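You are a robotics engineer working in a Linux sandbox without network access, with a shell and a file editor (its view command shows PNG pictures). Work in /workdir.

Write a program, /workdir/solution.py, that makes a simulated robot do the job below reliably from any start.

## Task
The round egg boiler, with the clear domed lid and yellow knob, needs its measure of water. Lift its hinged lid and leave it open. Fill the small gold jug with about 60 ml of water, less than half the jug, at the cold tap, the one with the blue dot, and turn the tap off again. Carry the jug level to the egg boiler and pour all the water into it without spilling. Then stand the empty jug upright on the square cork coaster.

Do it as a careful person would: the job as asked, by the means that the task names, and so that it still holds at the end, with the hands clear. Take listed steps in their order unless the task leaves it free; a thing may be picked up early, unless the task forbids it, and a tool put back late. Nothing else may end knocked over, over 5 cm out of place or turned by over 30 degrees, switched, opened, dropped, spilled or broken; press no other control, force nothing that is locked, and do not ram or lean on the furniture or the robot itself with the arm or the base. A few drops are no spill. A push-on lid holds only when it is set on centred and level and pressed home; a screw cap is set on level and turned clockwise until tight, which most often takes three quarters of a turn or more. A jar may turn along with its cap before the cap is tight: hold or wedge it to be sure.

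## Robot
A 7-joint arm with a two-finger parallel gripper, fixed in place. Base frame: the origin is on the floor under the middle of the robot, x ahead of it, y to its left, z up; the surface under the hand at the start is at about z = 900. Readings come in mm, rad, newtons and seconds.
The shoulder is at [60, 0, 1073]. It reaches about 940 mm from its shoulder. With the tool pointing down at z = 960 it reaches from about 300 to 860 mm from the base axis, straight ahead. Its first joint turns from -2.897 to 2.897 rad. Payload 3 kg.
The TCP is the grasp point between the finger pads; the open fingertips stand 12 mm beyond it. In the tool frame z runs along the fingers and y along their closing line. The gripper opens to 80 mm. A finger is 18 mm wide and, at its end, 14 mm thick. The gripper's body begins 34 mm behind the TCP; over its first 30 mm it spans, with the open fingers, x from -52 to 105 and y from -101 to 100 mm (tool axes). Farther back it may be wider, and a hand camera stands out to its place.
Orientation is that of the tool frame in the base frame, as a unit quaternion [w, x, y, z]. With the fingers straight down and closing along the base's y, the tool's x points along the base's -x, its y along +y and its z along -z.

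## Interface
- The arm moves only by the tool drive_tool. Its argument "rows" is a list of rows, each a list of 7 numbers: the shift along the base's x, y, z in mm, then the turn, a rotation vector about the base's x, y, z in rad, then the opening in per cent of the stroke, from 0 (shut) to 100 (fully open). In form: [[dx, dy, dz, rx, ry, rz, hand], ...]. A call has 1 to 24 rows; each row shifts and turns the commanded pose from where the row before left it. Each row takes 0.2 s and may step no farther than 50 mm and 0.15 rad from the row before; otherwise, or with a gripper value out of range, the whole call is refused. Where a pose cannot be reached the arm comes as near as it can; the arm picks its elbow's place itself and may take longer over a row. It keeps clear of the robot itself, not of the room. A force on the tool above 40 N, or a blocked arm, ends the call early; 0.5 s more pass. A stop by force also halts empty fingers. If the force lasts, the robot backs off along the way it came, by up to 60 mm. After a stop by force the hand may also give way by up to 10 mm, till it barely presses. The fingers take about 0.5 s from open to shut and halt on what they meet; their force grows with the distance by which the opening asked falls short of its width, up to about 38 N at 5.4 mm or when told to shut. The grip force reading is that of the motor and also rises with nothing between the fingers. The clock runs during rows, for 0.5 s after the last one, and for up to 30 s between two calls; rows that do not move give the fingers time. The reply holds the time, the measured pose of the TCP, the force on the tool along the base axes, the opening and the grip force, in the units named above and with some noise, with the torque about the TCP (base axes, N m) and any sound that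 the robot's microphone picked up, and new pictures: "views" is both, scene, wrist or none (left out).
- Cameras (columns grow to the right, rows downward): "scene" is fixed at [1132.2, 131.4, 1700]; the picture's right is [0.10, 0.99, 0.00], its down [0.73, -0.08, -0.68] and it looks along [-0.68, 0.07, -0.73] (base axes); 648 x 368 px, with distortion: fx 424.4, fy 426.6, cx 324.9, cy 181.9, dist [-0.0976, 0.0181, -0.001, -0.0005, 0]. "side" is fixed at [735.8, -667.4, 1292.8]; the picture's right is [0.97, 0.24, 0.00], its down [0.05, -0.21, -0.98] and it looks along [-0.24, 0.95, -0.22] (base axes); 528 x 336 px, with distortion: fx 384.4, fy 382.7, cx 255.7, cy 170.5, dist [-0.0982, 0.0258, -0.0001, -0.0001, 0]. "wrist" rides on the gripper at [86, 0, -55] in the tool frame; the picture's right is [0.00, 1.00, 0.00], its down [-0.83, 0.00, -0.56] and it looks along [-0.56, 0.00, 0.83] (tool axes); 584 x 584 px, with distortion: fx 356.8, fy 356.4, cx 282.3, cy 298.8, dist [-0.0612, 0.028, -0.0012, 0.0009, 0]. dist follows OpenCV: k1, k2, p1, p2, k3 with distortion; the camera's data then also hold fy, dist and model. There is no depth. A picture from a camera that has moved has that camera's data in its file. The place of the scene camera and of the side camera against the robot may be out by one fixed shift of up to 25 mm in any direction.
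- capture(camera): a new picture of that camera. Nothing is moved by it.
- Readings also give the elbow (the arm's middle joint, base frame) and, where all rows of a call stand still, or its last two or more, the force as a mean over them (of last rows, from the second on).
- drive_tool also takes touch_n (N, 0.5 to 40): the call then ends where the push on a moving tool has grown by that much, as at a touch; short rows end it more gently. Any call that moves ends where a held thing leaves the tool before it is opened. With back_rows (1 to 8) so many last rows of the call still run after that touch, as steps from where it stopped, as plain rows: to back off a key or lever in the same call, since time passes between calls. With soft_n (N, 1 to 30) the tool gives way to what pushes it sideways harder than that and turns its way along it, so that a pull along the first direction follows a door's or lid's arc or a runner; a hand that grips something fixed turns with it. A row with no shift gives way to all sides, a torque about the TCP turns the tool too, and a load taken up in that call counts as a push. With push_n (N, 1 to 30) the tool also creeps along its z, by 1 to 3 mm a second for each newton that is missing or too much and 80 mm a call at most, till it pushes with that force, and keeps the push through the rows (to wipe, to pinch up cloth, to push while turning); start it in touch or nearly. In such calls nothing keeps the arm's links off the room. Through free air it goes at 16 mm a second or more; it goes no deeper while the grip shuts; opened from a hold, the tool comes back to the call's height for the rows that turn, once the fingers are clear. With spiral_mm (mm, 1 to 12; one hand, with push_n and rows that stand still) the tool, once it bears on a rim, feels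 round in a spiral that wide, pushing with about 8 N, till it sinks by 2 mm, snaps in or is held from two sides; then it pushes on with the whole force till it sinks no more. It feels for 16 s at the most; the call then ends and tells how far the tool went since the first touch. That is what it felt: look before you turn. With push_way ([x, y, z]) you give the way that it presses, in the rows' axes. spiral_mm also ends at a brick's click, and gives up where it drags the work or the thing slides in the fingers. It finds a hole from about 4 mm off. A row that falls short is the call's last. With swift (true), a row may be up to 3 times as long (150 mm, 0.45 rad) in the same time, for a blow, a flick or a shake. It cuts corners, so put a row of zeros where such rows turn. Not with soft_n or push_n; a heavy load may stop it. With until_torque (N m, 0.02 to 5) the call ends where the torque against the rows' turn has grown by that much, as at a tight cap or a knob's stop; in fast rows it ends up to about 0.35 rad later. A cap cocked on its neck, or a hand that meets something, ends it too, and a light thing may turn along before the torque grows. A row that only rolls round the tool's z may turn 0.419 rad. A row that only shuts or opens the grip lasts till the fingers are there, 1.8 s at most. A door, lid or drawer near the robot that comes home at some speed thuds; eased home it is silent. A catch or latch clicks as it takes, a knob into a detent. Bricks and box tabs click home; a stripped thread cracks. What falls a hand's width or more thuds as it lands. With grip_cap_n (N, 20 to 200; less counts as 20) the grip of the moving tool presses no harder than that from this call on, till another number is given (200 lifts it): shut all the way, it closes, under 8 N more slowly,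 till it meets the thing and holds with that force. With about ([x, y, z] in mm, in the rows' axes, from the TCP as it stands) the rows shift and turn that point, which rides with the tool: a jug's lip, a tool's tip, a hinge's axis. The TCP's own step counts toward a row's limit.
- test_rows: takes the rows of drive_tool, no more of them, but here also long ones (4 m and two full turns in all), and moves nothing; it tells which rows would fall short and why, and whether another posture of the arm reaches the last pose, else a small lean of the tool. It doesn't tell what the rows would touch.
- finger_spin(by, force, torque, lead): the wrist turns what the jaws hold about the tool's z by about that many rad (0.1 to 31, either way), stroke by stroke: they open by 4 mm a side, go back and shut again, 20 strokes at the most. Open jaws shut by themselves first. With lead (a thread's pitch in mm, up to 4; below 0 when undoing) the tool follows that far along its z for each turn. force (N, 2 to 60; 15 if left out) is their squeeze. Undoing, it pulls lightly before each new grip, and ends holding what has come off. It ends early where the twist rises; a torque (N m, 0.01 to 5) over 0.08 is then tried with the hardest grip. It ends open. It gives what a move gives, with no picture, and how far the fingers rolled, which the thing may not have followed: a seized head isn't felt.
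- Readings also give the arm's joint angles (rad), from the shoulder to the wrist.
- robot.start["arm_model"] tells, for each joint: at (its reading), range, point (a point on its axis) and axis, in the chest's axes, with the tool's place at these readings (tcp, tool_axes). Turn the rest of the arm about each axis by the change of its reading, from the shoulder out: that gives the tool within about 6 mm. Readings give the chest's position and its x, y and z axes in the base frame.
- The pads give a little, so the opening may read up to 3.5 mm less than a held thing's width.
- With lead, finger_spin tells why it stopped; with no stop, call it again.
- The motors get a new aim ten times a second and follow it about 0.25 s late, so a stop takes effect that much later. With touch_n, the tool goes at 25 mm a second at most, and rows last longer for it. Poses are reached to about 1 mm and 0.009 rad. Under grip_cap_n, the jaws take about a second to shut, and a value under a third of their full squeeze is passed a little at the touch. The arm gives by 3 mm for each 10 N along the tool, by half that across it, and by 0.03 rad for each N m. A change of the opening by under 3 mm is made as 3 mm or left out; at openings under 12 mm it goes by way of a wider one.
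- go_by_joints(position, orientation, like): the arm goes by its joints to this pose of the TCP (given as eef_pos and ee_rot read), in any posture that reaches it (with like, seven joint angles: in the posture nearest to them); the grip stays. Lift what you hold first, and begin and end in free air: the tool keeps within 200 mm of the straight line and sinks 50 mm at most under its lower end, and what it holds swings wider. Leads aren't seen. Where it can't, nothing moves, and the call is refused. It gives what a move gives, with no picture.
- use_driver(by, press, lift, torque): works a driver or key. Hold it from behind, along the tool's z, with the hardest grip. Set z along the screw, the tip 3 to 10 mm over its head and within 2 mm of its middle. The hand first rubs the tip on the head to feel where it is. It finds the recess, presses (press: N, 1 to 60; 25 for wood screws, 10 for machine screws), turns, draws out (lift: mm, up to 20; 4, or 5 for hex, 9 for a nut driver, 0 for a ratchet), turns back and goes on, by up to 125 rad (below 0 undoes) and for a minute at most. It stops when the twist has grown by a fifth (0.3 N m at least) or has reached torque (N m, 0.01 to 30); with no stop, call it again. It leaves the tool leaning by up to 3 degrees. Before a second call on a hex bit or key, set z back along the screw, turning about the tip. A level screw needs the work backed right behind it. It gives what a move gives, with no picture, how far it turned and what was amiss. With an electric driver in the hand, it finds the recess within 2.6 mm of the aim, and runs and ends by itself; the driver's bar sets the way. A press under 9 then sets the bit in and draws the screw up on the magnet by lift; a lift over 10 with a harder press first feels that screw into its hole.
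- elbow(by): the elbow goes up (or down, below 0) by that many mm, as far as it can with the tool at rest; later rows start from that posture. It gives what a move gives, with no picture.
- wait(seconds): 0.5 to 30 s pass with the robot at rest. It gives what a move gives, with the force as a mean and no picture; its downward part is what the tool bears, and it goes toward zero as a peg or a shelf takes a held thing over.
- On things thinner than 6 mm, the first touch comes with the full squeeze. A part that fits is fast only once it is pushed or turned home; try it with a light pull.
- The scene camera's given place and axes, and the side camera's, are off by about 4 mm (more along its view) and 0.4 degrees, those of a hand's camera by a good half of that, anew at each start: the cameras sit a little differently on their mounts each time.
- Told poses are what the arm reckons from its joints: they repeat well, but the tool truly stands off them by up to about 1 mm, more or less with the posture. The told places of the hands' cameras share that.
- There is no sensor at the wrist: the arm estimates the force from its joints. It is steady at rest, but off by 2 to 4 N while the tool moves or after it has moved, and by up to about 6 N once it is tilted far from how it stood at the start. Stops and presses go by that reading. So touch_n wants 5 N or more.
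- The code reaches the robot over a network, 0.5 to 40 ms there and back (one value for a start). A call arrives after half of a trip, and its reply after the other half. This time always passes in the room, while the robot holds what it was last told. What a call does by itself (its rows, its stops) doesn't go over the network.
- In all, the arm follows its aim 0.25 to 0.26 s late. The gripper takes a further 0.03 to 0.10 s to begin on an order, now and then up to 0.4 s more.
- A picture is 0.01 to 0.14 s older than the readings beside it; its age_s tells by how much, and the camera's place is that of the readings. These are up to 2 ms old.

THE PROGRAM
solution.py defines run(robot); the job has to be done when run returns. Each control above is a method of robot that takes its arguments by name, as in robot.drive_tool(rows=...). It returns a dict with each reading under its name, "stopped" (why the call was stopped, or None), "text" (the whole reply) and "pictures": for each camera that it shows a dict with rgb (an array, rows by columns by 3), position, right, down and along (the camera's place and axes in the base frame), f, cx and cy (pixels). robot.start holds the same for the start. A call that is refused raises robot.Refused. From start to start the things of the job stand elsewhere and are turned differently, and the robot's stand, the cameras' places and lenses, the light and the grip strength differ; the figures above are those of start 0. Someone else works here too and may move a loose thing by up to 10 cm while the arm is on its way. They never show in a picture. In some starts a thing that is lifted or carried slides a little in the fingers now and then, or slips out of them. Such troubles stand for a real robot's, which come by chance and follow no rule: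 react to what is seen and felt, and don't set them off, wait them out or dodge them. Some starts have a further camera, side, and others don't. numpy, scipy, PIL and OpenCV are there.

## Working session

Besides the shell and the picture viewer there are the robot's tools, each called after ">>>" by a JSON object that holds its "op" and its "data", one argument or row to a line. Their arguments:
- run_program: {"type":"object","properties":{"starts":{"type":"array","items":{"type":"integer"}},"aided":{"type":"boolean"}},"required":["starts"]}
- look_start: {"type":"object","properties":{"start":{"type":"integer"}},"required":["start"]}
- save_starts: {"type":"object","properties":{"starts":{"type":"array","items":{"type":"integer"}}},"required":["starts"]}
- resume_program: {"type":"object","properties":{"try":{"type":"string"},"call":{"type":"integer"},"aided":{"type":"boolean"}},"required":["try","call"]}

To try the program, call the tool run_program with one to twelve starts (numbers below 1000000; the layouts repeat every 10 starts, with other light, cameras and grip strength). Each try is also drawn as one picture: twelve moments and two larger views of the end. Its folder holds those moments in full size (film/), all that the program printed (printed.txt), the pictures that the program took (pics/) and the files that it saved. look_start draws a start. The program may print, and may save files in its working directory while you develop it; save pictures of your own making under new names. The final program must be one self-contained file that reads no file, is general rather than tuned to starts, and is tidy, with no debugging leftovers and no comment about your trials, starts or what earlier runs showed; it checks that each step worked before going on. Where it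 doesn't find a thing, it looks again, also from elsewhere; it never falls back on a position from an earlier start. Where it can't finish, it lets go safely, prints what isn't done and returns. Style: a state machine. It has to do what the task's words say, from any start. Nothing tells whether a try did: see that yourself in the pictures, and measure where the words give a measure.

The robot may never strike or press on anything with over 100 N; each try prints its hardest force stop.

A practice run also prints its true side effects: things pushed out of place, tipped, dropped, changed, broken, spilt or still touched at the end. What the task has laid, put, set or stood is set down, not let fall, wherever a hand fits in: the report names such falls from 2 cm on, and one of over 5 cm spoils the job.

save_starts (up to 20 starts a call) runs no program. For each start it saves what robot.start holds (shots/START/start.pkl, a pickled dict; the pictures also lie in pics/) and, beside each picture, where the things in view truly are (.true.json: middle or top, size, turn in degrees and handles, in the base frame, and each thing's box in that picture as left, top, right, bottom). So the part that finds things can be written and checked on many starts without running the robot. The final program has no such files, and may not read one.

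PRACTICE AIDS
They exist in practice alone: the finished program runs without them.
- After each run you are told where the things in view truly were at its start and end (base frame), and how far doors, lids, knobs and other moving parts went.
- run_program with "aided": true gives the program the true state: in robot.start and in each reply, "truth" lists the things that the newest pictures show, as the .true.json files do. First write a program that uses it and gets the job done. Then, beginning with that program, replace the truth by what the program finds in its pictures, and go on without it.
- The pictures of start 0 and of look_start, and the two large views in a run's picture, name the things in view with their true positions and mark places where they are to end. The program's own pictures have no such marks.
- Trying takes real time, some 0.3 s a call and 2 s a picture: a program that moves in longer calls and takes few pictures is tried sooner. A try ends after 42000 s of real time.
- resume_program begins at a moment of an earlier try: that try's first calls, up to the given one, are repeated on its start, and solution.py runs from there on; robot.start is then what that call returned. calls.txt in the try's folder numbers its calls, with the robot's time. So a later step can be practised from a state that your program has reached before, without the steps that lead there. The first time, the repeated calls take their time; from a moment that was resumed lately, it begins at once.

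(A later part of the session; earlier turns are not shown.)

```bash
cd /workdir; cat src/b_plan.py
```

```text
# ---------------------------------------------------------------------------- planning

class World:
    """What is known of the things, and how far a point is from the nearest of them."""

    def __init__(self):
        self.taps = self.boiler = self.jug = self.coaster = None
        self.lid = 0.0
        self.lever = 0.0

    def clearance(self, points, lid=None, jug=True):
        height = points[..., 2] - TOP
        column = to_corner(np.linalg.norm(points[..., :2] - SHOULDER, axis=-1) - 140, height - 290)
        gaps = [column]
        if self.taps is None:
            gaps.append(height)
        else:
            gaps += self._sink_gaps(points, height)
        if self.boiler is not None:
            gaps += self._boiler_gaps(points, height, self.lid if lid is None else lid)
        if self.jug is not None and jug:
            x, y, _ = seen_from(self.jug, points)
            gaps.append(to_corner(np.hypot(x - np.clip(x, -35, 0), y) - 36, height - 86))
        return np.minimum.reduce(gaps)

    def _sink_gaps(self, points, height):
        x, y, _ = seen_from(self.taps, points)
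        inside = np.minimum.reduce([x - BASIN[0], BASIN[1] - x, y - BASIN[2], BASIN[3] - y])
        over_basin = np.where(height > 0, np.hypot(inside, height), np.minimum(inside, height + 155))
        gaps = [np.where(inside > 0, over_basin, height),
                to_corner(60 - x, height - 400),                  # what stands on the sill
                200 - x,                                          # the window
                to_corner(330 - y, height - 140)]                 # the draining board
        for tap, lever in ((self.taps, self.lever), (self.taps @ shift(*HOT_TAP), 0.0)):
            for frame, a, b, radius in ((tap, (0, 0, 0), (0, 0, 135), 22),
                                        (tap, (0, 0, 70), (-120, 0, 106), 14),
                                        (tap, (-120, 0, 106), (-134, 0, 97), 13),
                                        (tap @ turn("z", lever), (0, 0, 140), (-84, 0, 150), 8)):
                gaps.append(to_segment(points, place(frame, a), place(frame, b)) - radius)
        if self.boiler is not None:                               # stores along the wall
            beyond = seen_from(self.taps, self.boiler[:3, 3])[1] - 200
            gaps.append(to_corner(to_corner(y - beyond, -130 - x), height - 330))
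        return gaps

    def _boiler_gaps(self, points, height, lid):
        x, y, _ = seen_from(self.boiler, points)
        gaps = [to_corner(np.hypot(x, y) - BOILER_RADIUS, height - BOILER_RIM),
                to_corner(np.hypot(x + 72, y) - 38, height - 50)]
        cos, sin = np.cos(np.radians(lid)), np.sin(np.radians(lid))
        x, z = x - HINGE[0], height - HINGE[2]
        x, z = cos * x - sin * z + HINGE[0], sin * x + cos * z    # in the lid's own frame
        gaps.append(np.maximum(np.sqrt(x * x + y * y + z * z) - BOILER_RADIUS - 2, -z))
        gaps.append(np.sqrt((x - KNOB[0]) ** 2 + y * y + (z + HINGE[2] - KNOB[2]) ** 2) - 14)
        return gaps


class Kinematics:
    """The arm's model, for many postures at once."""

    def __init__(self, start):
        model = start["arm_model"]
        chest = np.array(start["chest position"], float)
        self.zero = np.array(model["at"])
        self.low, self.high = np.array(model["range"]).T
        self.low[3] = 0.47                                        # the arm is stretched here
        self.points = np.array(model["point"]) + chest
        self.axes = np.array(model["axis"]) / np.linalg.norm(model["axis"], axis=1)[:, None]
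        self.screws = np.zeros((7, 4, 4))
        for screw, axis, point in zip(self.screws, self.axes, self.points):
            screw[:3, :3] = np.cross(np.eye(3), axis)
            screw[:3, 3] = np.cross(point, axis)
        self.tcp = shift(*(np.array(model["tcp"]) + chest))
        self.tcp[:3, :3] = Rotation.from_matrix(np.array(model["tool_axes"]).T).as_matrix()

    def forward(self, joints):
        """Pose of the tool, and a point on each joint's axis with that axis."""
        pose = np.tile(np.eye(4), (len(joints), 1, 1))
        points, axes = [], []
        for i, screw in enumerate(self.screws):
            points.append(place(pose, self.points[i]))
            axes.append(pose[:, :3, :3] @ self.axes[i])
            angle = (joints[:, i] - self.zero[i])[:, None, None]
            pose = pose @ (np.eye(4) + np.sin(angle) * screw + (1 - np.cos(angle)) * (screw @ screw))
        return pose @ self.tcp, np.stack(points, 1), np.stack(axes, 1)

    def reach(self, joints, goals, rounds):
        """Least joint motion toward the goals, as the robot makes it; also the miss."""
        for step in range(rounds + 1):
            pose, points, axes = self.forward(joints)
            error = np.hstack([(goals - pose)[:, :3, 3] / 300, twist(pose, goals)])
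            if step == rounds:
                return joints, 300 * np.linalg.norm(error, axis=1), points
            levers = pose[:, None, :3, 3] - points
            columns = np.concatenate([np.cross(axes, levers) / 300, axes], 2)
            gram = np.swapaxes(columns, 1, 2) @ columns + 1e-3 * np.eye(6)
            change = (columns @ np.linalg.solve(gram, error[..., None]))[..., 0]
            change /= np.maximum(1, np.abs(change).max(1, keepdims=True) / 0.4)
            joints = np.clip(joints + change, self.low, self.high)

    def postures(self, goals, swing):
        """An elbow-up posture for each goal, with the elbow swung to a side."""
        joints = np.tile([swing, 0.3, -swing, 1.5, 0.0, 1.4, 0.0], (len(goals), 1))
        joints[:, 0] += np.radians(bearing(place(goals, (0, 0, -207))))
        between = np.swapaxes(self.forward(joints)[0][:, :3, :3], 1, 2) @ goals[:, :3, :3]
        roll = np.arctan2(between[:, 1, 0] - between[:, 0, 1], between[:, 0, 0] + between[:, 1, 1])
        middle = (self.low[6] + self.high[6]) / 2
        joints[:, 6] = (roll - middle + np.pi) % (2 * np.pi) - np.pi + middle
        return self.reach(np.clip(joints, self.low, self.high), goals, 16)[0]


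# A way to do something: tool poses, a cost, the choices behind it, the lid's angle at each
# pose where it moves, the jug's pose in the tool where it is held, the first posture.
Route = namedtuple("Route", "poses cost choice lid held joints", defaults=(0.0, None, None, None, None))


class Planner:
    """Ranks routes by clearance, by distance from the joints' ends and by joint travel."""

    HAND = np.array([(0, y, z, 33) for y in (-72, -36, 0, 36, 72) for z in (-66, -98)]
                    + [(-32, 0, -54, 28), (50, 0, -75, 20), (84, 0, -57, 27),
                       (0, 0, -145, 52), (0, 0, -207, 62), (0, 0, -255, 55)], float)
    FINGERS = np.array([(0, y, -8, 20) for y in (-40, 0, 40)], float)
    JUG = np.array([(0, 0, 43, 36), (4, 0, 66, 28)], float)
    FOREARM = np.array([(0.3, 75), (0.55, 75), (0.8, 85), (1.0, 85)])   # share of its length, radius

    def __init__(self, start, world):
        self.model = Kinematics(start)
        self.world = world

    def rank(self, routes, joints=None, near=None, jug=True):
        """The workable routes, best first.

        They begin in the posture joints, else in one that is picked here and is, if possible,
        close to near.  Without jug, the standing jug does not count as an obstacle.
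        """
        if not routes:
            return []
        poses = np.array([route.poses for route in routes])
        span = np.linalg.norm(place(poses, (0, 0, -207)) - self.model.points[0], axis=-1)
        within = span.max(1) < 805
        if not within.any():
            return []
        routes, poses = list(compress(routes, within)), poses[within]
        gaps = self._tool_gaps(routes, poses, jug)
        costs = np.array([route.cost for route in routes]) + 3 * self._crowding(gaps)
        alive = np.flatnonzero(gaps.min(1) > 4)
        if not len(alive):
            return []
        if joints is None:
            first = np.vstack([self.model.postures(poses[alive, 0], swing) for swing in (-0.8, 0, 0.8)])
            alive = np.tile(alive, 3)
        else:
            first = np.tile(joints, (len(alive), 1))
        costs = costs[alive] + self._tracking_cost(first, poses[alive], jug)
        if near is not None:
            costs += 0.15 * np.linalg.norm(first - near, axis=1)
        best = {}
        for i in np.argsort(costs):
            if np.isfinite(costs[i]) and alive[i] not in best:
                best[alive[i]] = routes[alive[i]]._replace(cost=costs[i], joints=first[i])
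        return list(best.values())

    def transit(self, start, goal):
        """Postures that lead the empty hand from one posture to another through free air."""
        ways = []
        for out, back in product(self._escapes(start), self._escapes(goal)):
            stops = np.array([start] + out + back[::-1] + [goal])
            joints = np.vstack([np.linspace(a, b, 16) for a, b in zip(stops, stops[1:])])
            pose, points, _ = self.model.forward(joints)
            gaps = np.minimum(self._gaps(pose, np.vstack([self.HAND, self.FINGERS])),
                              self._forearm_gaps(points))
            if gaps.min() > min(35, gaps[0] - 2, gaps[-1] - 2):
                ways.append((np.abs(np.diff(stops, axis=0)).max(1).sum() + 0.3 * len(stops), stops))
        if not ways:
            raise Trouble("no free way for the arm")
        return min(ways, key=lambda way: way[0])[1]

    def _escapes(self, joints):
        wrist = self.model.forward(joints[None])[1][0, 4]
        raised = joints - [0, 0.35, 0, 0, 0, 0, 0]
        ready = np.array([np.radians(bearing(wrist)), -0.35, 0, 1.65, 0, 1.7, joints[6]])
        return [[], [raised], [ready], [raised, ready]]

    def _gaps(self, frames, spheres, **state):
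        return (self.world.clearance(place(frames, spheres[:, :3]), **state) - spheres[:, 3]).min(-1)

    def _tool_gaps(self, routes, poses, jug):
        lid = None if routes[0].lid is None else np.array([route.lid for route in routes])[..., None]
        gaps = self._gaps(poses, self.HAND, lid=lid, jug=jug)
        if routes[0].held is not None:
            held = np.array([route.held for route in routes])[:, None]
            gaps = np.minimum(gaps, self._gaps(poses @ held, self.JUG, jug=False))
        return gaps

    def _forearm_gaps(self, points, jug=True):
        elbow, wrist = points[:, None, 3], points[:, None, 4]
        centres = elbow + (wrist - elbow) * self.FOREARM[:, :1]
        return (self.world.clearance(centres, jug=jug) - self.FOREARM[:, 1]).min(-1)

    @staticmethod
    def _crowding(gaps):
        tight = np.clip(1 - gaps / 35, 0, 1) ** 2
        return tight.max(-1) + tight.mean(-1)

    def _tracking_cost(self, joints, poses, jug):
        worst_miss, travel, margins, gaps = 0.0, 0.0, [], []
        for goals in np.swapaxes(poses, 0, 1):
            moved, miss, points = self.model.reach(joints, goals, 3)
            travel = travel + np.linalg.norm(moved - joints, axis=1)
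            joints, worst_miss = moved, np.maximum(worst_miss, miss)
            margins.append(np.minimum(joints - self.model.low, self.model.high - joints).min(1))
            gaps.append(self._forearm_gaps(points, jug))
        margin, gaps = np.min(margins, 0), np.transpose(gaps)
        cost = 0.15 * travel + 4 * np.clip(1 - margin / 0.5, 0, 1) ** 2 + 2 * self._crowding(gaps)
        return np.where((worst_miss < 3) & (margin > 0.1) & (gaps.min(1) > 0), cost, np.inf)


# ---------------------------------------------------------------------------- routes

APPROACH = shift(z=-np.array([85.0, 55.0, 28.0, 0.0]))

# The tool's pose in the jug's frame, the opening to come with (%), the width when held.
Grip = namedtuple("Grip", "pose opening width")
HANDLE_GRIPS = [Grip(shift(x, 0, z) @ tool(tilt, roll), 50, (7, 17))
                for (x, z, tilt), roll in product([(-47, 72, 15), (-50, 71, 32), (-52, 70, 45)], (0, 180))]
NECK_GRIPS = [Grip(shift(z=70) @ turn("z", side) @ tool(tilt), 100, (42, 64))
              for side, tilt in product((-30, 0, 30, 150, 180, 210), (0, 25, 45))]


def knob_routes(world):
    """Lift the lid by its knob, as far as the arm can follow it."""
    share = np.r_[np.zeros(len(APPROACH) - 1), np.linspace(0, 1, 13), 1]
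    back = np.concatenate([APPROACH, shift(z=np.r_[np.zeros(12), -60])])
    routes = []
    for end, first, last, lean, roll in product((92, 55, 45, 36), range(-30, 31, 15), range(-72, 37, 12),
                                                (0, -14, 14), (0, 180)):
        if abs(last + end) <= 75:
            lid = share * end
            knob = place(turned_about(HINGE, "y", lid), np.add(KNOB, (0, 0, 2)))
            aim = tool(first + share * (last - first)) @ turn("x", lean) @ turn("z", roll)
            cost = (0 if end > 90 else 2 + (55 - end) / 15) + abs(last + end - first) / 100 + abs(lean) / 14
            routes.append(Route(world.boiler @ shift(*knob.T) @ aim @ back, cost, end, lid))
    return routes


def push_routes(world):
    """Reach under the half open lid with shut fingers and push its rim up and back."""
    share = np.r_[0, 0, np.linspace(0, 1, 9), 1]
    lid = (world.lid - 7) * (1 - share) + 90 * share
    back = shift(z=np.r_[-70, -35, np.zeros(9), -70])
    routes = []
    for side, first, last, roll in product(range(-60, 61, 15), (80, 70, 60), (60, 45, 30), (0, 180)):
        if first + world.lid >= 110:
            rim = place(turned_about(HINGE, "y", lid), (-BOILER_RADIUS, 0, HINGE[2]))
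            aim = turn("z", side) @ tool(first + share * (last - first)) @ shift(9, 0, 3) @ turn("z", roll)
            cost = (side / 45) ** 2 + (last - 30) / 60
            routes.append(Route(world.boiler @ shift(*rim.T) @ aim @ back, cost, None, np.maximum(lid, world.lid)))
    return routes


def lever_pose(world, angle, aim):
    return world.taps @ turn("z", angle) @ shift(*LEVER) @ aim


def lever_routes(world):
    """Take the cold tap's lever and turn it a little either way."""
    routes = []
    for tilt, lean in product((10, 25, 38), range(-45, 46, 15)):
        aim = turn("x", lean) @ tool(tilt)
        sweep = lever_pose(world, np.array([-4.0, TRICKLE + 6]), aim)
        poses = np.concatenate([lever_pose(world, world.lever, aim) @ APPROACH, sweep])
        routes.append(Route(poses, (38 - tilt) / 60 + abs(lean) / 45, aim))
    return routes


def look_routes(mount, target, slant, distance, side=0.0):
    """Put the camera about a distance from the target, looking about slant off the vertical."""
    routes = []
    for more, farther, aside, high in product((0, 10, 20, 32), (1, 1.2, 1.5), range(-60, 61, 30), (0, 16)):
        ray = shift(*target) @ turn("z", bearing(target) + side + aside) @ turn("y", -slant - more)
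        camera = ray @ shift(z=distance * farther) @ tool(high) @ turn("z", 90)
        routes.append(Route([camera @ np.linalg.inv(mount)],
                            more / 10 + 5 * (farther - 1) + abs(aside) / 60 + high / 25))
    return routes


def fill_ends(world):
    """Jug poses down into the basin beside the stream and on to under it."""
    under = world.taps @ shift(OUTLET[0] - 5, 0, OUTLET[2] - SPOUT[2] - 28)
    steps = shift([-65, -65, 0], 0, [70, 0, 0])
    return [Route(under @ turn("z", yaw) @ steps, abs(yaw) / 120) for yaw in range(-60, 61, 15)]


def pour_ends(world):
    """Jug poses that tip it with its lip low over the boiler: over the spout, if there is room."""
    pitch = np.array([0, 25, 50, 70, 88, 106, 124.0])
    toward = bearing(world.boiler[:3, 3]) + 180
    centre = shift(*world.boiler[:3, 3])
    spots = [centre] + [shift(*place(world.boiler @ turn("z", way), (30, 0, 0))) for way in range(90, 271, 45)]
    ends = []
    for side, lift, run_in in product((0, -30, 30, -60, 60), (22, 50), (0, 70)):
        lip = np.array([JUG_PROFILE[-1][1] if side else SPOUT[0], 0, SPOUT[2]])
        front = np.array([(radius, 0, height) for height, radius in JUG_PROFILE]) - lip
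        hang = np.maximum(-place(turn("y", pitch), front)[..., 2].min(1), 0)
        tipping = shift(-8, 0, BOILER_RIM + lift + hang) @ turn("y", pitch) @ shift(*-lip) @ turn("z", side)
        slide = turn("z", toward) @ shift(run_in * np.clip(1 - pitch / 50, 0, 1)) @ turn("z", -toward)
        for spot, yaw in product(spots, range(0, 360, 15)):
            cost = apart(spot, centre) / 40 + abs(side) / 30 + lift / 30 + run_in / 200
            ends.append(Route(spot @ slide @ turn("z", yaw) @ tipping, cost, (side, lift, run_in)))
    return ends


def stand_ends(point, cost=0.0, preference=0.0):
    """Jug poses down onto a point; the preference is for the handle toward the robot."""
    return [Route(standing(*point[:2], bearing(point) + yaw, point[2] + np.array([35.0, 15.0, 0.0])),
                  cost + preference * (yaw / 90) ** 2) for yaw in range(-180, 180, 30)]


def parking_ends(world):
    """Jug poses down onto free places along the front of the worktop, beside the sink."""
    ends = []
    for x, y in product((-410, -360, -310), range(-200, -601, -50)):
        spot = world.taps @ shift(x, y)
        behind = seen_from(world.boiler, spot[:3, 3])[0] > 40     # where the cord lies
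        room = apart(spot, world.boiler)
        reach = np.linalg.norm(spot[:2, 3] - SHOULDER)
        if apart(spot, world.coaster) > 110 and room > (280 if behind else 170) and 350 < reach < 820:
            cost = -y / 500 + max(0, 260 - room) / 60 + abs(reach - 560) / 200
            ends += stand_ends(spot[:3, 3], cost, 0.6)
    return ends


def carry_legs(start, end):
    """Level ways for the jug from one pose to another, with their costs."""
    share = np.linspace(0, 1, 10)
    points = np.array([start[:2, 3], end[:2, 3]])
    (near, far), (first, last) = np.linalg.norm(points - SHOULDER, axis=1), bearing(points)
    angle = np.radians(first + share * wrap(last - first))
    short = wrap(yaw_of(end) - yaw_of(start))
    for height, bow, spin in product((35, 95, 160, 290), (0, 90, 180), (short, short - np.copysign(360, short))):
        radius = near + share * (far - near) - bow * np.sin(np.pi * share)
        across = standing(SHOULDER[0] + radius * np.cos(angle), SHOULDER[1] + radius * np.sin(angle),
                          yaw_of(start) + share * spin, TOP + height)
        yield np.concatenate([[start], across]), height / 120 + bow / 180


def carry_routes(planner, grips, start, ends, joints=None, near=None):
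    """Ranked routes that take the jug from start through one of the ends.

    With joints the jug is held already; without, the routes begin with the approach to it.
    """
    routes = []
    for grip in grips:
        held = np.linalg.inv(grip.pose)
        approach = start @ grip.pose @ APPROACH if joints is None else np.zeros((0, 4, 4))
        if joints is None and not planner.rank([Route(approach)], jug=False):
            continue
        goals = [Route(end.poses @ grip.pose, end.cost, end, held=held) for end in ends]
        for end in [goal.choice for goal in planner.rank(goals, jug=False)[:12]]:
            for leg, cost in carry_legs(start, end.poses[0]):
                poses = np.concatenate([approach, leg @ grip.pose, end.poses @ grip.pose])
                routes.append(Route(poses, end.cost + cost, (grip, leg, end.poses, end.choice), held=held))
    return planner.rank(routes, joints, near, jug=False)
```

```bash
cd /workdir; cat src/c_arm.py; cat src/d_eyes.py
```

```text
# ---------------------------------------------------------------------------- the arm

class Arm:
    """Moves the tool and keeps track of the pose that it has been told."""

    ROW_TIME, ROWS_A_CALL = 0.2, 24

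    def __init__(self, robot, planner):
        self.robot, self.planner = robot, planner
        self.reply = robot.start
        self.pose = self.measured
        self.opening = 100.0 * min(1.0, self.width / 80.0)

    @property
    def measured(self):
        w, x, y, z = self.reply["ee_rot"]
        pose = shift(*self.reply["eef_pos"])
        pose[:3, :3] = Rotation.from_quat([x, y, z, w]).as_matrix()
        return pose

    @property
    def joints(self):
        return np.array(self.reply["joint angles"])

    @property
    def width(self):
        return self.reply["grip_width"]

    @property
    def time(self):
        return self.reply["t"]

    def follow(self, poses, speed=180.0, spin=38.0, **options):
        """Straight moves through the poses, a repeated pose being a pause; False if stopped."""
        rows, goals, last = [], [], self.pose
        for pose in poses:
            step, swing = pose[:3, 3] - last[:3, 3], twist(last, pose)
            seconds = max(np.linalg.norm(step) / speed, np.degrees(np.linalg.norm(swing)) / spin)
            count = max(1, int(np.ceil(seconds / self.ROW_TIME)))
            for share in np.arange(1, count + 1) / count:
                goal = shift(*(last[:3, 3] + share * step))
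                goal[:3, :3] = Rotation.from_rotvec(share * swing).as_matrix() @ last[:3, :3]
                goals.append(goal)
                rows.append(np.r_[step / count, swing / count, self.opening].tolist())
            last = pose
        for first in range(0, len(rows), self.ROWS_A_CALL):
            batch = rows[first:first + self.ROWS_A_CALL]
            self.reply = self.robot.drive_tool(rows=batch, **options)
            if not self._arrived(goals[first + len(batch) - 1]):
                return False
        return True

    def move(self, poses, **options):
        if not self.follow(poses, **options):
            raise Trouble(f"the arm did not get there ({self.reply['stopped'] or 'out of reach'})")

    def _arrived(self, goal):
        measured = self.measured
        there = (not self.reply["stopped"] and np.linalg.norm(measured[:3, 3] - goal[:3, 3]) < 6
                 and np.linalg.norm(twist(measured, goal)) < 0.06)
        self.pose = goal if there else measured
        return there

    def go(self, joints):
        """Take the empty hand through free air to a posture."""
        stops = self.planner.transit(self.joints, joints)
        for start, end in zip(stops, stops[1:]):
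            count = int(np.ceil(max(np.abs(end - start) / [0.9, 0.7, 0.9, 0.7, 1.2, 0.9, 3.0])))
            postures = np.linspace(start, end, count + 1)
            for before, posture in zip(postures, postures[1:]):
                self._swing(self.planner.model.forward(np.linspace(before, posture, 7)[1:])[0], posture)

    def _swing(self, poses, posture):
        x, y, z, w = Rotation.from_matrix(poses[-1, :3, :3]).as_quat().tolist()
        try:
            self.reply = self.robot.go_by_joints(position=poses[-1, :3, 3].tolist(),
                                                 orientation=[w, x, y, z], like=posture.tolist())
        except self.robot.Refused:
            return self.move(poses)
        if not self._arrived(poses[-1]):
            raise Trouble("the arm was stopped on its way")

    def open(self, opening):
        if opening != self.opening:
            self.opening = opening
            self.follow([self.pose] * 2)

    def shut(self, force=200):
        """Shut the fingers and give the width of what they hold."""
        self.opening = 0
        self.follow([self.pose] * 3, grip_cap_n=force)
        return self.width

    def back_off(self, distance=85.0):
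        self.move([self.pose @ shift(z=-distance)], speed=120)

    def load(self):
        """Downward force on the resting tool, as ml of water, and when it was read."""
        self.reply = self.robot.wait(seconds=0.5)
        return self.time - 0.4, -self.reply["mean force"][2] / 0.00981

    def picture(self):
        return self.robot.capture(camera="wrist")["pictures"]["wrist"]


# ---------------------------------------------------------------------------- seeing

def ring(radius, height, x=0.0):
    angle = np.linspace(0, 2 * np.pi, 20, endpoint=False)
    return np.c_[x + radius * np.cos(angle), radius * np.sin(angle), np.full(len(angle), height)]


def box(xs, ys, zs):
    return np.array(list(product(xs, ys, zs)), float)


def ramp(values, low, high):
    return np.clip((values - low) / (high - low), 0, 1)


class Shape:
    """Convex pieces, each the hull of its points."""

    def __init__(self, *pieces):
        self.points = np.vstack(pieces)
        self.cuts = np.cumsum([len(piece) for piece in pieces])[:-1]

    @classmethod
    def chain(cls, *sections):
        """Each series of sections is joined up, one section to the next."""
        return cls(*[np.vstack(pair) for series in sections for pair in zip(series, series[1:])])


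BEAD = 5.8 * np.array([way / np.linalg.norm(way) for way in box(*[(-1, 0, 1)] * 3) if way.any()])
JUG = Shape.chain([ring(radius, height) for height, radius in JUG_PROFILE],
                  [BEAD + (x, 0, z) for x, z in JUG_HANDLE], [ring(26, 78), ring(4, SPOUT[2], SPOUT[0] - 3)])
JUG_MOUTH = Shape(ring(24, SPOUT[2]))
BOILER = Shape(np.vstack([ring(80, 5), ring(BOILER_RADIUS, 14), ring(BOILER_RADIUS, BOILER_RIM)]),
               box((-95, -70), (-36, 36), (11, 46)))
BOILER_MOUTH = Shape(ring(77, BOILER_RIM))
SWITCH = Shape(box((-103, -96), (-9, 9), (22, 38)))
DOME = Shape(np.vstack([ring(86, 72), ring(81, 100), ring(61, 125), ring(30, 140)]))
LID_KNOB = Shape.chain([ring(6, 141, KNOB[0]), ring(6, 150, KNOB[0]), ring(12.5, 153, KNOB[0]),
                        ring(11.5, 164, KNOB[0])])
COASTER = Shape(box(*[(-COASTER_SIDE / 2, COASTER_SIDE / 2)] * 2, (1, COASTER_HEIGHT)))
FINGER = Shape.chain([box((-10, 10), (-1, 16), [13]), box((-11, 11), (-1, 18), [-12]),
                      box((-14, 14), (6, 45), [-34])])
PALM = Shape(box((-52, 33), (-100, 100), [-33]))

# A thing as seen: its pose, how well the picture agrees (0 to 1), how much of it is in view.
Sighting = namedtuple("Sighting", "pose match share")


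class View:
    """One wrist picture: where points fall in it, and how much of each sought colour it shows."""

    def __init__(self, picture):
        self.pose = shift(*picture["position"])
        axes = np.transpose([picture[axis] for axis in ("right", "down", "along")])
        self.pose[:3, :3] = Rotation.from_matrix(axes).as_matrix()
        self.lens = np.array([[picture["f"], 0, picture["cx"]], [0, picture["fy"], picture["cy"]], [0, 0, 1.0]])
        self.distortion = np.array(picture["dist"], float)
        rgb = cv2.GaussianBlur(picture["rgb"].astype(np.float32), (0, 0), 0.7)
        hue, colourful, value = cv2.split(cv2.cvtColor(self._balanced(rgb), cv2.COLOR_RGB2HSV))
        self.grey = rgb.mean(2)
        self.light = value / np.median(value)
        self.free = np.ones(hue.shape, bool)                      # not covered by the hand or its load
        red = np.abs(wrap(hue))
        self.colours = {
            "gold": ramp(colourful, 0.15, 0.31) * ramp(hue, 30.5, 33.5) * ramp(hue, 47, 43),
            "cork": ramp(colourful, 0.22, 0.36) * ramp(hue, 20, 24) * ramp(hue, 34.5, 32),
            "cream": (ramp(colourful, 0.07, 0.16) * ramp(colourful, 0.5, 0.4)
                      * ramp(hue, 41, 46) * ramp(hue, 74, 64) * ramp(self.light, 0.35, 0.5)),
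            "orange": ramp(colourful, 0.35, 0.55) * ramp(red, 26, 22),
            "blue": ramp(colourful, 0.14, 0.26) * ramp(np.abs(hue - 228), 22, 14) * ramp(self.light, 0.45, 0.6),
            "red": ramp(colourful, 0.14, 0.26) * ramp(red, 16, 10) * ramp(self.light, 0.45, 0.6)}

    @staticmethod
    def _balanced(rgb):
        """The picture without its colour cast: the commonest nearly grey tint is made grey."""
        sample = rgb[::4, ::4].reshape(-1, 3)
        sample = np.maximum(sample[(sample.min(1) > 50) & (sample.max(1) < 245)], 1)
        tints, cast = np.log(sample / sample[:, 1:2]), np.zeros(3)
        for width in (0.12, 0.08, 0.05, 0.05):
            weights = np.exp(-((tints - cast) ** 2).sum(1) / (2 * width ** 2))
            cast = weights @ tints / max(weights.sum(), 1e-9)
        return rgb * np.exp(-cast).astype(np.float32)

    def pixels(self, points):
        x, y, depth = seen_from(self.pose, points)
        x, y = x / np.maximum(depth, 3), y / np.maximum(depth, 3)
        k1, k2, p1, p2, k3 = self.distortion
        square = np.minimum(x * x + y * y, 2.5)
        gain = 1 + square * (k1 + square * (k2 + square * k3) + 0) + 2 * (p1 * y + p2 * x)
        flat = np.stack([x * gain + p2 * square, y * gain + p1 * square], -1)
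        return np.clip(flat * np.diag(self.lens)[:2] + self.lens[:2, 2], -4000, 4000)

    def draw(self, *layers):
        """Mask of layers (shape, pose, 1 to add it or 0 to take it away)."""
        mask = np.zeros(self.free.shape, np.uint8)
        for shape, pose, value in layers:
            corners = np.int32(np.round(16 * self.pixels(place(pose, shape.points))))
            for piece in np.split(corners, shape.cuts):
                cv2.fillConvexPoly(mask, cv2.convexHull(piece), value, shift=4)
        return mask

    def cover(self, *layers):
        self.free &= cv2.dilate(self.draw(*layers), np.ones((5, 5), np.uint8)) == 0

    def share_in_view(self, points):
        columns, rows = np.int32(self.pixels(points)).T + 1
        free = np.pad(self.free, 1)
        return free[np.clip(rows, 0, free.shape[0] - 1), np.clip(columns, 0, free.shape[1] - 1)].mean()

    def patches(self, colour, height):
        """Patches of a colour, largest first, as (point, area in mm²) if they lie at that height."""
        mask = np.uint8((self.colours[colour] > 0.5) & self.free)
        _, _, stats, centres = cv2.connectedComponentsWithStats(mask)
        found = []
        for i in 1 + np.argsort(-stats[1:, cv2.CC_STAT_AREA])[:40]:
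            flat = cv2.undistortPoints(centres[i].reshape(1, 1, 2), self.lens, self.distortion).ravel()
            ray = self.pose[:3, :3] @ np.r_[flat, 1]
            depth = (TOP + height - self.pose[2, 3]) / min(ray[2], -1e-3)
            point = self.pose[:3, 3] + depth * ray
            if 250 < np.linalg.norm(point[:2] - SHOULDER) < 1100:
                area = stats[i, cv2.CC_STAT_AREA] * (depth / self.lens[0, 0]) ** 2 / np.linalg.norm(ray)
                found.append((point, area))
        return found

    def scorer(self, *colours):
        """A function of one mask for each colour: how far they lie on those colours and off the rest."""
        votes = [(2 * self.colours[colour] - 1) * self.free.astype(np.float32) for colour in colours]
        return lambda *masks: sum(cv2.mean(vote, mask)[0] * cv2.countNonZero(mask)
                                  for vote, mask in zip(votes, masks))

    def match(self, colour, mask, whole):
        """The colour's share within the mask, less its share in a band round the whole thing."""
        band = cv2.dilate(whole, np.ones((15, 15), np.uint8)) - cv2.dilate(whole, np.ones((5, 5), np.uint8))
        inside, outside = (cv2.mean(self.colours[colour], part * self.free)[0] for part in (mask, band))
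        return inside - outside


def climb(score, start, steps):
    """The figures near start that score best."""
    for scale in (1.0, 0.3):
        simplex = np.vstack([start, start + scale * np.diag(steps)])
        options = {"initial_simplex": simplex, "xatol": 0.4, "fatol": np.inf, "maxfev": 120}
        start = minimize(lambda figures: -score(figures), start, method="Nelder-Mead", options=options).x
    return start


class Eyes:
    """Finds the things by fitting their outlines to the colours in wrist pictures."""

    Look = namedtuple("Look", "colour shape height areas yaws")
    LOOKS = {"jug": Look("gold", JUG, 45, (1500, 11000), range(0, 360, 15)),
             "boiler": Look("cream", BOILER, 45, (1200, 20000), range(0, 360, 10)),
             "coaster": Look("cork", COASTER, 5, (1200, 11000), range(0, 90, 10))}
    GOOD = 0.6                    # least match of a thing that counts as seen

    def __init__(self, arm, world):
        self.arm, self.world = arm, world
        self.mount = np.linalg.inv(arm.pose) @ View(arm.reply["pictures"]["wrist"]).pose

    def view(self):
        view = View(self.arm.picture())
        hand, gap = view.pose @ np.linalg.inv(self.mount), shift(y=self.arm.width / 2)
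        view.cover((PALM, hand, 1), (FINGER, hand @ gap, 1), (FINGER, hand @ turn("z", 180) @ gap, 1))
        return view

    # ---- things on the worktop

    def search(self, view, name, level=TOP):
        """The thing's pose if it is anywhere in the view, standing at that level."""
        if name == "taps":
            return self._taps(view)
        look, score = self.LOOKS[name], self._scorer(view, name)
        sightings = []
        for point, area in view.patches(look.colour, look.height):
            if look.areas[0] < area < look.areas[1] and len(sightings) < 4:
                spots = box(*[(-60, -30, 0, 30, 60) if name == "boiler" else (-15, 0, 15)] * 2, [0]) + point
                x, y, _ = max(spots, key=lambda spot: score(standing(*spot[:2], 0, level)))
                x, y = climb(lambda spot: score(standing(*spot, 0, level)), np.array([x, y]), (12, 12))
                yaw = max(look.yaws, key=lambda yaw: score(standing(x, y, yaw, level)))
                sightings.append(self.refine(view, name, standing(x, y, yaw, level)))
        good = [seen for seen in sightings if seen.match > self.GOOD and seen.share > 0.75]
        return max(good, key=lambda seen: seen.match).pose if good else None

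    def refine(self, view, name, pose):
        score, level = self._scorer(view, name), pose[2, 3]
        figures = climb(lambda figures: score(standing(*figures, level)),
                        np.r_[pose[:2, 3], yaw_of(pose)], (6, 6, 8))
        return self._sighting(view, name, standing(*figures, level))

    def unmoved(self, view, name):
        """Whether the thing is where it is thought to be, as far as the view tells."""
        known = getattr(self.world, name)
        if view.share_in_view(place(known, self.LOOKS[name].shape.points)) < 0.25:
            return True
        seen = self.refine(view, name, known)
        return (seen.match > 0.7 * self.GOOD and apart(seen.pose, known) < 10
                and abs(wrap(yaw_of(seen.pose) - yaw_of(known))) < 14)

    def lid_angle(self, view):
        """The angle that best explains the knob and the part of the rim that the lid leaves bare."""
        score = view.scorer("cream")
        return max(np.arange(0.0, 96.0), key=lambda lid: score(self._boiler(view, self.world.boiler, lid))
                   - 0.3 * abs(lid - self.world.lid))

    def _taps(self, view):
        dots = [[point for point, area in view.patches(colour, DOT_HEIGHT) if 12 < area < 220]
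                for colour in ("blue", "red")]
        pairs = []
        for blue, red in product(*dots):
            miss = abs(np.linalg.norm(red - blue) - np.hypot(*HOT_TAP))
            yaw = heading(red - blue) - heading(np.array(HOT_TAP))
            if miss < 12 and abs(wrap(yaw - bearing(blue))) < 70:
                pairs.append((miss, standing(*blue[:2], yaw)))
        return min(pairs, key=lambda pair: pair[0])[1] if pairs else None

    def _boiler(self, view, pose, lid):
        hinged = pose @ turned_about(HINGE, "y", lid)
        lid_layers = [(DOME, hinged, 0), (LID_KNOB, hinged, 1)]
        x, _, z = seen_from(hinged, view.pose[:3, 3]) - KNOB
        knob_in_front = z - 0.25 * x > -15
        return view.draw((BOILER, pose, 1), (BOILER_MOUTH, pose, 0), (SWITCH, pose, 0),
                         *lid_layers[::1 if knob_in_front else -1])

    def _outline(self, view, name, pose):
        if name == "boiler":
            return self._boiler(view, pose, self.world.lid)
        if name == "jug":
            return view.draw((JUG, pose, 1), (JUG_MOUTH, pose, 0))
        return view.draw((COASTER, pose, 1))

    def _scorer(self, view, name):
        if name == "boiler":
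            score = view.scorer("cream", "orange")
            return lambda pose: score(self._outline(view, name, pose), view.draw((SWITCH, pose, 1)))
        score = view.scorer(self.LOOKS[name].colour)
        return lambda pose: score(self._outline(view, name, pose))

    def _sighting(self, view, name, pose):
        look = self.LOOKS[name]
        match = view.match(look.colour, self._outline(view, name, pose), view.draw((look.shape, pose, 1)))
        return Sighting(pose, match, view.share_in_view(place(pose, look.shape.points)))

    # ---- the jug in the hand, and water

    def held_jug(self, view, grip):
        """The grip as it is now: the jug may have turned and shifted between the pads."""
        hand, score = view.pose @ np.linalg.inv(self.mount), self._scorer(view, "jug")

        def pose(figures):
            return hand @ shift(figures[1], 0, figures[2]) @ turn("y", figures[0]) @ np.linalg.inv(grip.pose)

        pitch = max(range(-24, 25, 3), key=lambda pitch: score(pose((pitch, 0, 0))))
        figures = climb(lambda figures: score(pose(figures)) - 15 * (figures[1:] ** 2).sum(),
                        np.array([pitch, 0.0, 0.0]), (3, 3, 3))
        if self._sighting(view, "jug", pose(figures)).match < 0.7 * self.GOOD:
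            raise Trouble("the jug does not sit properly in the hand")
        return grip._replace(pose=np.linalg.inv(pose(figures)) @ hand)

    def water_in_jug(self, view):
        """Water shows light through the neck, a bare bottom dark; None if the view is too flat."""
        neck = view.draw((Shape(ring(19, 68)), self.world.jug, 1))
        for height, radius in ((4, 20), (12, 26), (20, 29)):
            sight = (neck & view.draw((Shape(ring(radius, height)), self.world.jug, 1))) > 0
            if sight.sum() > 0.12 * neck.sum():
                return bool(np.median(view.light[sight]) > 0.38)
        return None

    def stream(self):
        """Whether water runs: between two pictures the line under the outlet flickers."""
        self.arm.load()
        first = self.view()
        self.arm.load()
        change = np.abs(self.view().grey - first.grey)
        line = first.pixels(place(self.world.taps, [(OUTLET[0], 0, z) for z in range(70, -90, -1)]))
        along = (line[-1] - line[0]) / np.linalg.norm(line[-1] - line[0])
        strip = line[:, None] + np.arange(-30, 31)[:, None] * [-along[1], along[0]]
        flicker = cv2.remap(change, np.float32(strip), None, cv2.INTER_LINEAR).mean(0)
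        self.flicker = flicker
        return flicker[18:43].max() > 2 * np.median(flicker) + 0.5
```

```bash
cd /workdir; cat src/e_job.py; cat src/z_dbg.py; cat src/d_eyes_truth.py
```

```text
# ---------------------------------------------------------------------------- the job

class Job:
    """The state machine.  Each state does one step, checks it and gives the next state."""

    VISITS = 5                    # how often a state may be entered before the job is given up

    def __init__(self, robot):
        self.robot = robot
        self.world = World()
        self.planner = Planner(robot.start, self.world)
        self.arm = Arm(robot, self.planner)
        self.eyes = Eyes(self.arm, self.world)
        self.grip = None          # how the jug is held, while it is
        self.water = 0.0          # ml in the jug
        self.to_do = ["open the lid", "fill the jug", "pour the water", "stand the jug on the coaster"]

    def run(self):
        state, visits = self.survey, Counter()
        while state is not None:
            visits[state] += 1
            if visits[state] > self.VISITS:
                return self.give_up()
            try:
                state = state()
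            except (Trouble, self.robot.Refused) as trouble:
                print(f"{state.__name__}: {trouble}")
                self.recover()
        print("Done.")

    # ---- states

    def survey(self):
        world = self.world
        self.eyes.search()
        middle = bearing(self.arm.pose[:3, 3])
        for swing in (0, 35, -35, 70, -70):
            if all(thing is not None for thing in (world.taps, world.boiler, world.jug, world.coaster)) and abs(swing) > 40:
                break
            pose = standing(*SHOULDER, np.clip(middle + swing, -125, 125)) @ shift(430, 0, 420) @ tool(8)
            self.arm.go(self.best([Route([pose])], "look over the worktop").joints)
            self.eyes.search()
        self.find("taps")
        return self.open_lid

    def open_lid(self):
        world, arm = self.world, self.arm
        if world.lid < 10:
            self.find("boiler")
            route = self.best(knob_routes(world), "lift the lid")
            self.approach(route, 60, "boiler")
            if not 18 < arm.shut(force=20) < 33:
                raise Trouble("missed the knob")
            arm.move(route.poses[len(APPROACH):-1], speed=60, spin=25)
            world.lid = route.choice
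            arm.open(60)
            arm.move(route.poses[-1:], speed=120)
        else:
            route = self.best(push_routes(world), "push the lid up")
            arm.open(0)
            arm.go(route.joints)
            arm.move(route.poses[:-1], speed=50, spin=20)
            world.lid = 90
            arm.move(route.poses[-1:], speed=120)
        self.look(place(world.boiler, (60, 0, 110)), 10, 340)
        world.lid = self.eyes.lid_angle()
        if world.lid < 80:
            return self.open_lid
        self.done("open the lid")
        return self.fetch_jug

    def fetch_jug(self):
        """Bring the jug to where its handle can be taken, if it does not stand so."""
        self.find("jug")
        if carry_routes(self.planner, HANDLE_GRIPS, self.world.jug, fill_ends(self.world)):
            return self.open_tap
        self.take_jug(NECK_GRIPS, parking_ends)
        self.set_jug_down(parking_ends(self.world))
        return self.fetch_jug

    def open_tap(self):
        self.turn_lever(max(TRICKLE, self.world.lever + 4))
        return self.fill_jug if self.eyes.stream() else self.open_tap

    def fill_jug(self):
        self.take_jug(HANDLE_GRIPS, fill_ends)
        _, beside, under = self.carry(fill_ends(self.world)) @ self.grip.pose
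        self.arm.move([beside], speed=120)
        self.catch_water(beside, under)
        self.arm.move([shift(z=70) @ beside], speed=120)
        self.set_jug_down(parking_ends(self.world))
        self.done("fill the jug")
        return self.shut_tap

    def shut_tap(self):
        self.turn_lever(0)
        if self.eyes.stream():
            return self.shut_tap
        return self.pour

    def pour(self):
        self.find("boiler")
        self.find("coaster")
        self.find("jug")
        self.look(place(self.world.jug, (0, 0, 60)), 0, 220)
        self.eyes.water_in_jug()
        self.take_jug(HANDLE_GRIPS, pour_ends)
        tipping = self.carry(pour_ends(self.world)) @ self.grip.pose
        before = self.arm.load()[1]
        self.eyes.unmoved("boiler")
        self.arm.move(tipping[1:3], speed=80, spin=25)
        self.eyes.unmoved("boiler")
        self.arm.move(list(tipping[3:]) + [tipping[-1]] * 10, speed=60, spin=12)
        DBG.scene("poured")
        self.arm.move(tipping[-2::-1], speed=100, spin=30)
        print("poured", before - self.arm.load()[1])
        self.water = 0.0
        self.done("pour the water")
        self.set_jug_down(stand_ends(place(self.world.coaster, (0, 0, COASTER_HEIGHT))))
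        return self.check

    def check(self):
        self.find("jug")
        self.look(place(self.world.jug, (0, 0, 60)), 0, 220)
        self.eyes.water_in_jug()
        self.done("stand the jug on the coaster")
        return None

    # ---- parts of steps

    def done(self, step):
        if step in self.to_do:
            self.to_do.remove(step)

    def best(self, routes, purpose):
        ranked = self.planner.rank(routes, near=self.arm.joints)
        if not ranked:
            raise Trouble(f"no way to {purpose}")
        return ranked[0]

    def look(self, target, slant, distance, side=0.0):
        self.arm.open(100)
        self.arm.go(self.best(look_routes(self.eyes.mount, target, slant, distance, side), "look").joints)

    def find(self, name):
        height, distance = {"taps": (150, 300), "boiler": (80, 360), "jug": (40, 300), "coaster": (0, 330)}[name]
        self.look(place(getattr(self.world, name), (0, 40 * (name == "taps"), height)), 20, distance)
        if not self.eyes.measure(name):
            raise Trouble(f"cannot see the {name}")

    def approach(self, route, opening, name):
        """Come to a grip in short steps, looking before each whether the thing is still there."""
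        self.arm.open(opening)
        self.arm.go(route.joints)
        for pose in route.poses[:len(APPROACH)]:
            self.arm.move([pose], speed=70)
            if not self.eyes.unmoved(name):
                raise Trouble(f"the {name} has been moved")

    def turn_lever(self, angle):
        world, arm = self.world, self.arm
        route = self.best(lever_routes(world), "reach the cold tap")
        arm.open(50)
        arm.go(route.joints)
        self.eyes.stream()
        arm.move(route.poses[:len(APPROACH)], speed=70)
        if not 7 < arm.shut(force=20) < 18:
            raise Trouble("missed the lever")
        if angle:
            arm.move(lever_pose(world, np.linspace(world.lever, angle, 4), route.choice), speed=15)
        else:
            arm.follow(lever_pose(world, np.linspace(world.lever, -6, 8), route.choice), speed=6, touch_n=8)
        world.lever = angle
        arm.open(50)
        arm.move([lever_pose(world, angle, route.choice) @ APPROACH[0]], speed=120)

    def take_jug(self, grips, ends):
        self.find("jug")
        routes = carry_routes(self.planner, grips, self.world.jug, ends(self.world), near=self.arm.joints)
        if not routes:
            raise Trouble("no way to take the jug")
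        grip = routes[0].choice[0]
        self.approach(routes[0], grip.opening, "jug")
        if not grip.width[0] < self.arm.shut() < grip.width[1]:
            raise Trouble("missed the jug")
        self.grip, self.world.jug = grip, None

    def carry(self, ends):
        """Carry the jug level to the beginning of the best of the ends, and give its poses."""
        start = self.arm.pose @ np.linalg.inv(self.grip.pose)
        routes = carry_routes(self.planner, [self.grip], start, ends, joints=self.arm.joints)
        if not routes:
            raise Trouble("no way to carry the jug")
        _, leg, end, what = routes[0].choice
        print("carry", what, routes[0].cost)
        self.arm.move(leg[1:2] @ self.grip.pose, speed=60)
        self.eyes.snap("lifted")
        self.arm.move(np.concatenate([leg[2:], end[:1]]) @ self.grip.pose, speed=140, spin=35)
        self.eyes.snap("carried")
        return end

    def catch_water(self, beside, under):
        """Hold the jug under the stream until the rise of its weight says that it has its measure."""
        arm = self.arm
        arm.move([under], speed=110)
        began, samples = arm.time - 0.4, []
        while True:
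            samples.append(arm.load())
            if len(samples) >= 3:
                flow = np.polyfit(*np.transpose(samples), 1)[0]
                left = (MEASURE - self.water) / max(flow, 0.1) - (arm.time + 0.45 - began)
                if left < 1.2:
                    break
                if arm.time - began > 8 and flow < 0.7:
                    arm.move([beside], speed=110)
                    raise Trouble("no water gets into the jug")
        pause = max(0, round(left / arm.ROW_TIME))
        self.water += flow * (arm.time + 0.45 + pause * arm.ROW_TIME - began)
        arm.move([under] * pause + [beside], speed=110)
        print("water", self.water, flow, len(samples))

    def set_jug_down(self, ends):
        arm, grip = self.arm, self.grip
        _, low, down = self.carry(ends)
        arm.move([low @ grip.pose], speed=60)
        self.eyes.snap("low")
        touched = not arm.follow([shift(z=-8) @ down @ grip.pose], speed=8, touch_n=6)
        print("down", touched, (arm.pose @ np.linalg.inv(grip.pose))[2, 3] - down[2, 3], arm.reply["force"])
        arm.open(grip.opening)
        self.grip, self.world.jug = None, down
        arm.back_off()

    # ---- when something goes wrong

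    def recover(self):
        if self.grip is not None and self.arm.width > self.grip.width[0]:
            raise RuntimeError("holding")
        if self.grip is not None:
            lost = self.arm.pose @ np.linalg.inv(self.grip.pose)
            self.world.jug = standing(*lost[:2, 3], yaw_of(lost))
        self.grip = None
        self.arm.open(max(self.arm.opening, 55))
        self.arm.back_off(60)

    def give_up(self):
        print("Not done:", ", ".join(self.to_do))


def run(robot):
    Job(robot).run()


# ======================= development hooks =======================
import pickle, time, traceback
np.set_printoptions(precision=2, suppress=True, linewidth=200)
class DBG:
    last = None; n = 0; robot = None
    @classmethod
    def tag(c, tag):
        r = dict(c.last); r['tag'] = tag; r['world'] = dict(vars(c.job.world)) if hasattr(c, 'job') else None
        r['grip'] = c.job.grip.pose if hasattr(c, 'job') and c.job.grip else None
        pickle.dump(r, open(f'{c.n:03d}_{tag}.pkl', 'wb')); c.n += 1
    @classmethod
    def scene(c, tag):
        c.robot.capture(camera='scene'); c.tag(tag)
class Spy:
    def __init__(s, robot): s._r = robot; s.start = robot.start; s.Refused = robot.Refused
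    def __getattr__(s, name):
        f = getattr(s._r, name)
        def call(**k):
            r = f(**k)
            if name == 'capture': DBG.last = r
            elif name in ('drive_tool', 'go_by_joints'):
                if r['stopped'] or 'out of reach' in r['text']: print('  !', r['t'], name, r['stopped'], [l for l in r['text'].split('\n') if 'reach' in l], r['force'])
                if name == 'go_by_joints':
                    d = np.abs(np.array(r['joint angles']) - k['like']).max()
                    if d > 0.15: print('  ! posture off', r['t'], np.array(r['joint angles']), np.array(k['like']))
            return r
        return call
def _wrap(name):
    f = getattr(Job, name)
    def g(self, *a, **k):
        print(f'[{self.arm.time:6.1f}] {name}'); return f(self, *a, **k)
    g.__name__ = name; setattr(Job, name, g)
for _n in ('survey', 'open_lid', 'fetch_jug', 'open_tap', 'fill_jug', 'shut_tap', 'pour', 'check'): _wrap(_n)
def run(robot):
    DBG.robot = Spy(robot); DBG.job = Job(DBG.robot); DBG.job.run()
class Eyes:
    def __init__(self, arm, world):
        self.arm, self.world = arm, world
        p = arm.robot.start["pictures"]["wrist"]
        cam = shift(*p["position"]); cam[:3, :3] = Rotation.from_matrix(np.array([p["right"], p["down"], p["along"]]).T).as_matrix()
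        self.mount = np.linalg.inv(arm.pose) @ cam
        self.T = {}
        self.note(arm.robot.start)
        tab = [((729.0, 179.0), (648, 506, 45)), ((366.0, 612.0), (100, 816, 90)), ((355.0, 644.0), (100, 816, 90)), ((561.0, -582.0), (766, -250, 0)), ((758.0, 370.0), (507, 790, 45)), ((544.0, 584.0), (50, 766, 90)), ((550.0, 437.0), (295, 861, 45)), ((637.0, 357.0), (507, 790, 45)), ((510.0, 598.0), (150, 766, 90)), ((523.0, -566.0), (766, -350, 0))]
        world.taps = standing(*min(tab, key=lambda e: np.linalg.norm(np.subtract(e[0], self.T["egg boiler"]["centre"][:2])))[1])

    def note(self, r):
        for t in r.get("truth", []): self.T[t["name"]] = t

    def snap(self, tag):
        self.arm.picture(); DBG.tag(tag); self.note(DBG.last)
        self.fresh = {t["name"] for t in DBG.last.get("truth", [])}

    def update(self):
        w, T = self.world, self.T
        if "cold tap" in T:
            t = T["cold tap"]; w.taps = standing(*t["pivot"][:2], 45 * round((heading(np.subtract(t["pivot"], t["handles"][0])) - t["now"]) / 45))
        if "gilt cream jug" in T:
            j = T["gilt cream jug"]; w.jug = standing(*j["centre"][:2], j["yaw"] + 180, j["foot_top_z"][0]) @ shift(17.5)
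        if "egg boiler lid" in T:
            l = T["egg boiler lid"]; w.boiler = standing(*l["pivot"][:2], heading(np.array(l["axis"])) - 90 + 0) @ shift(-90)
            if abs(wrap(yaw_of(w.boiler) - T["egg boiler"]["yaw"] - 90)) > 90: w.boiler = standing(*l["pivot"][:2], heading(np.array(l["axis"])) + 90) @ shift(-90)
        if "cork coaster" in T:
            c = T["cork coaster"]; w.coaster = standing(*c["centre"][:2], c["yaw"])

    def search(self):
        self.snap("survey"); self.update()

    def measure(self, name):
        self.snap(name)
        if name == "jug" and "gilt cream jug" not in self.fresh: return False
        keep = self.world.jug
        self.update()
        if name != "jug": self.world.jug = keep
        return True

    def lid_angle(self):
        self.snap("lid"); return self.T["egg boiler lid"]["now"]

    def unmoved(self, name):
        before = getattr(self.world, name); self.snap("near_" + name); keep = self.world.jug; self.update(); after = getattr(self.world, name)
        self.world.jug = keep; setattr(self.world, name, before)
        return apart(before, after) < 8

    def stream(self):
        self.snap("stream"); return self.T["cold tap"]["now"] > 4.5 if "cold tap" in self.T else self.world.lever > 4

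    def water_in_jug(self):
        self.snap("water"); return False
```

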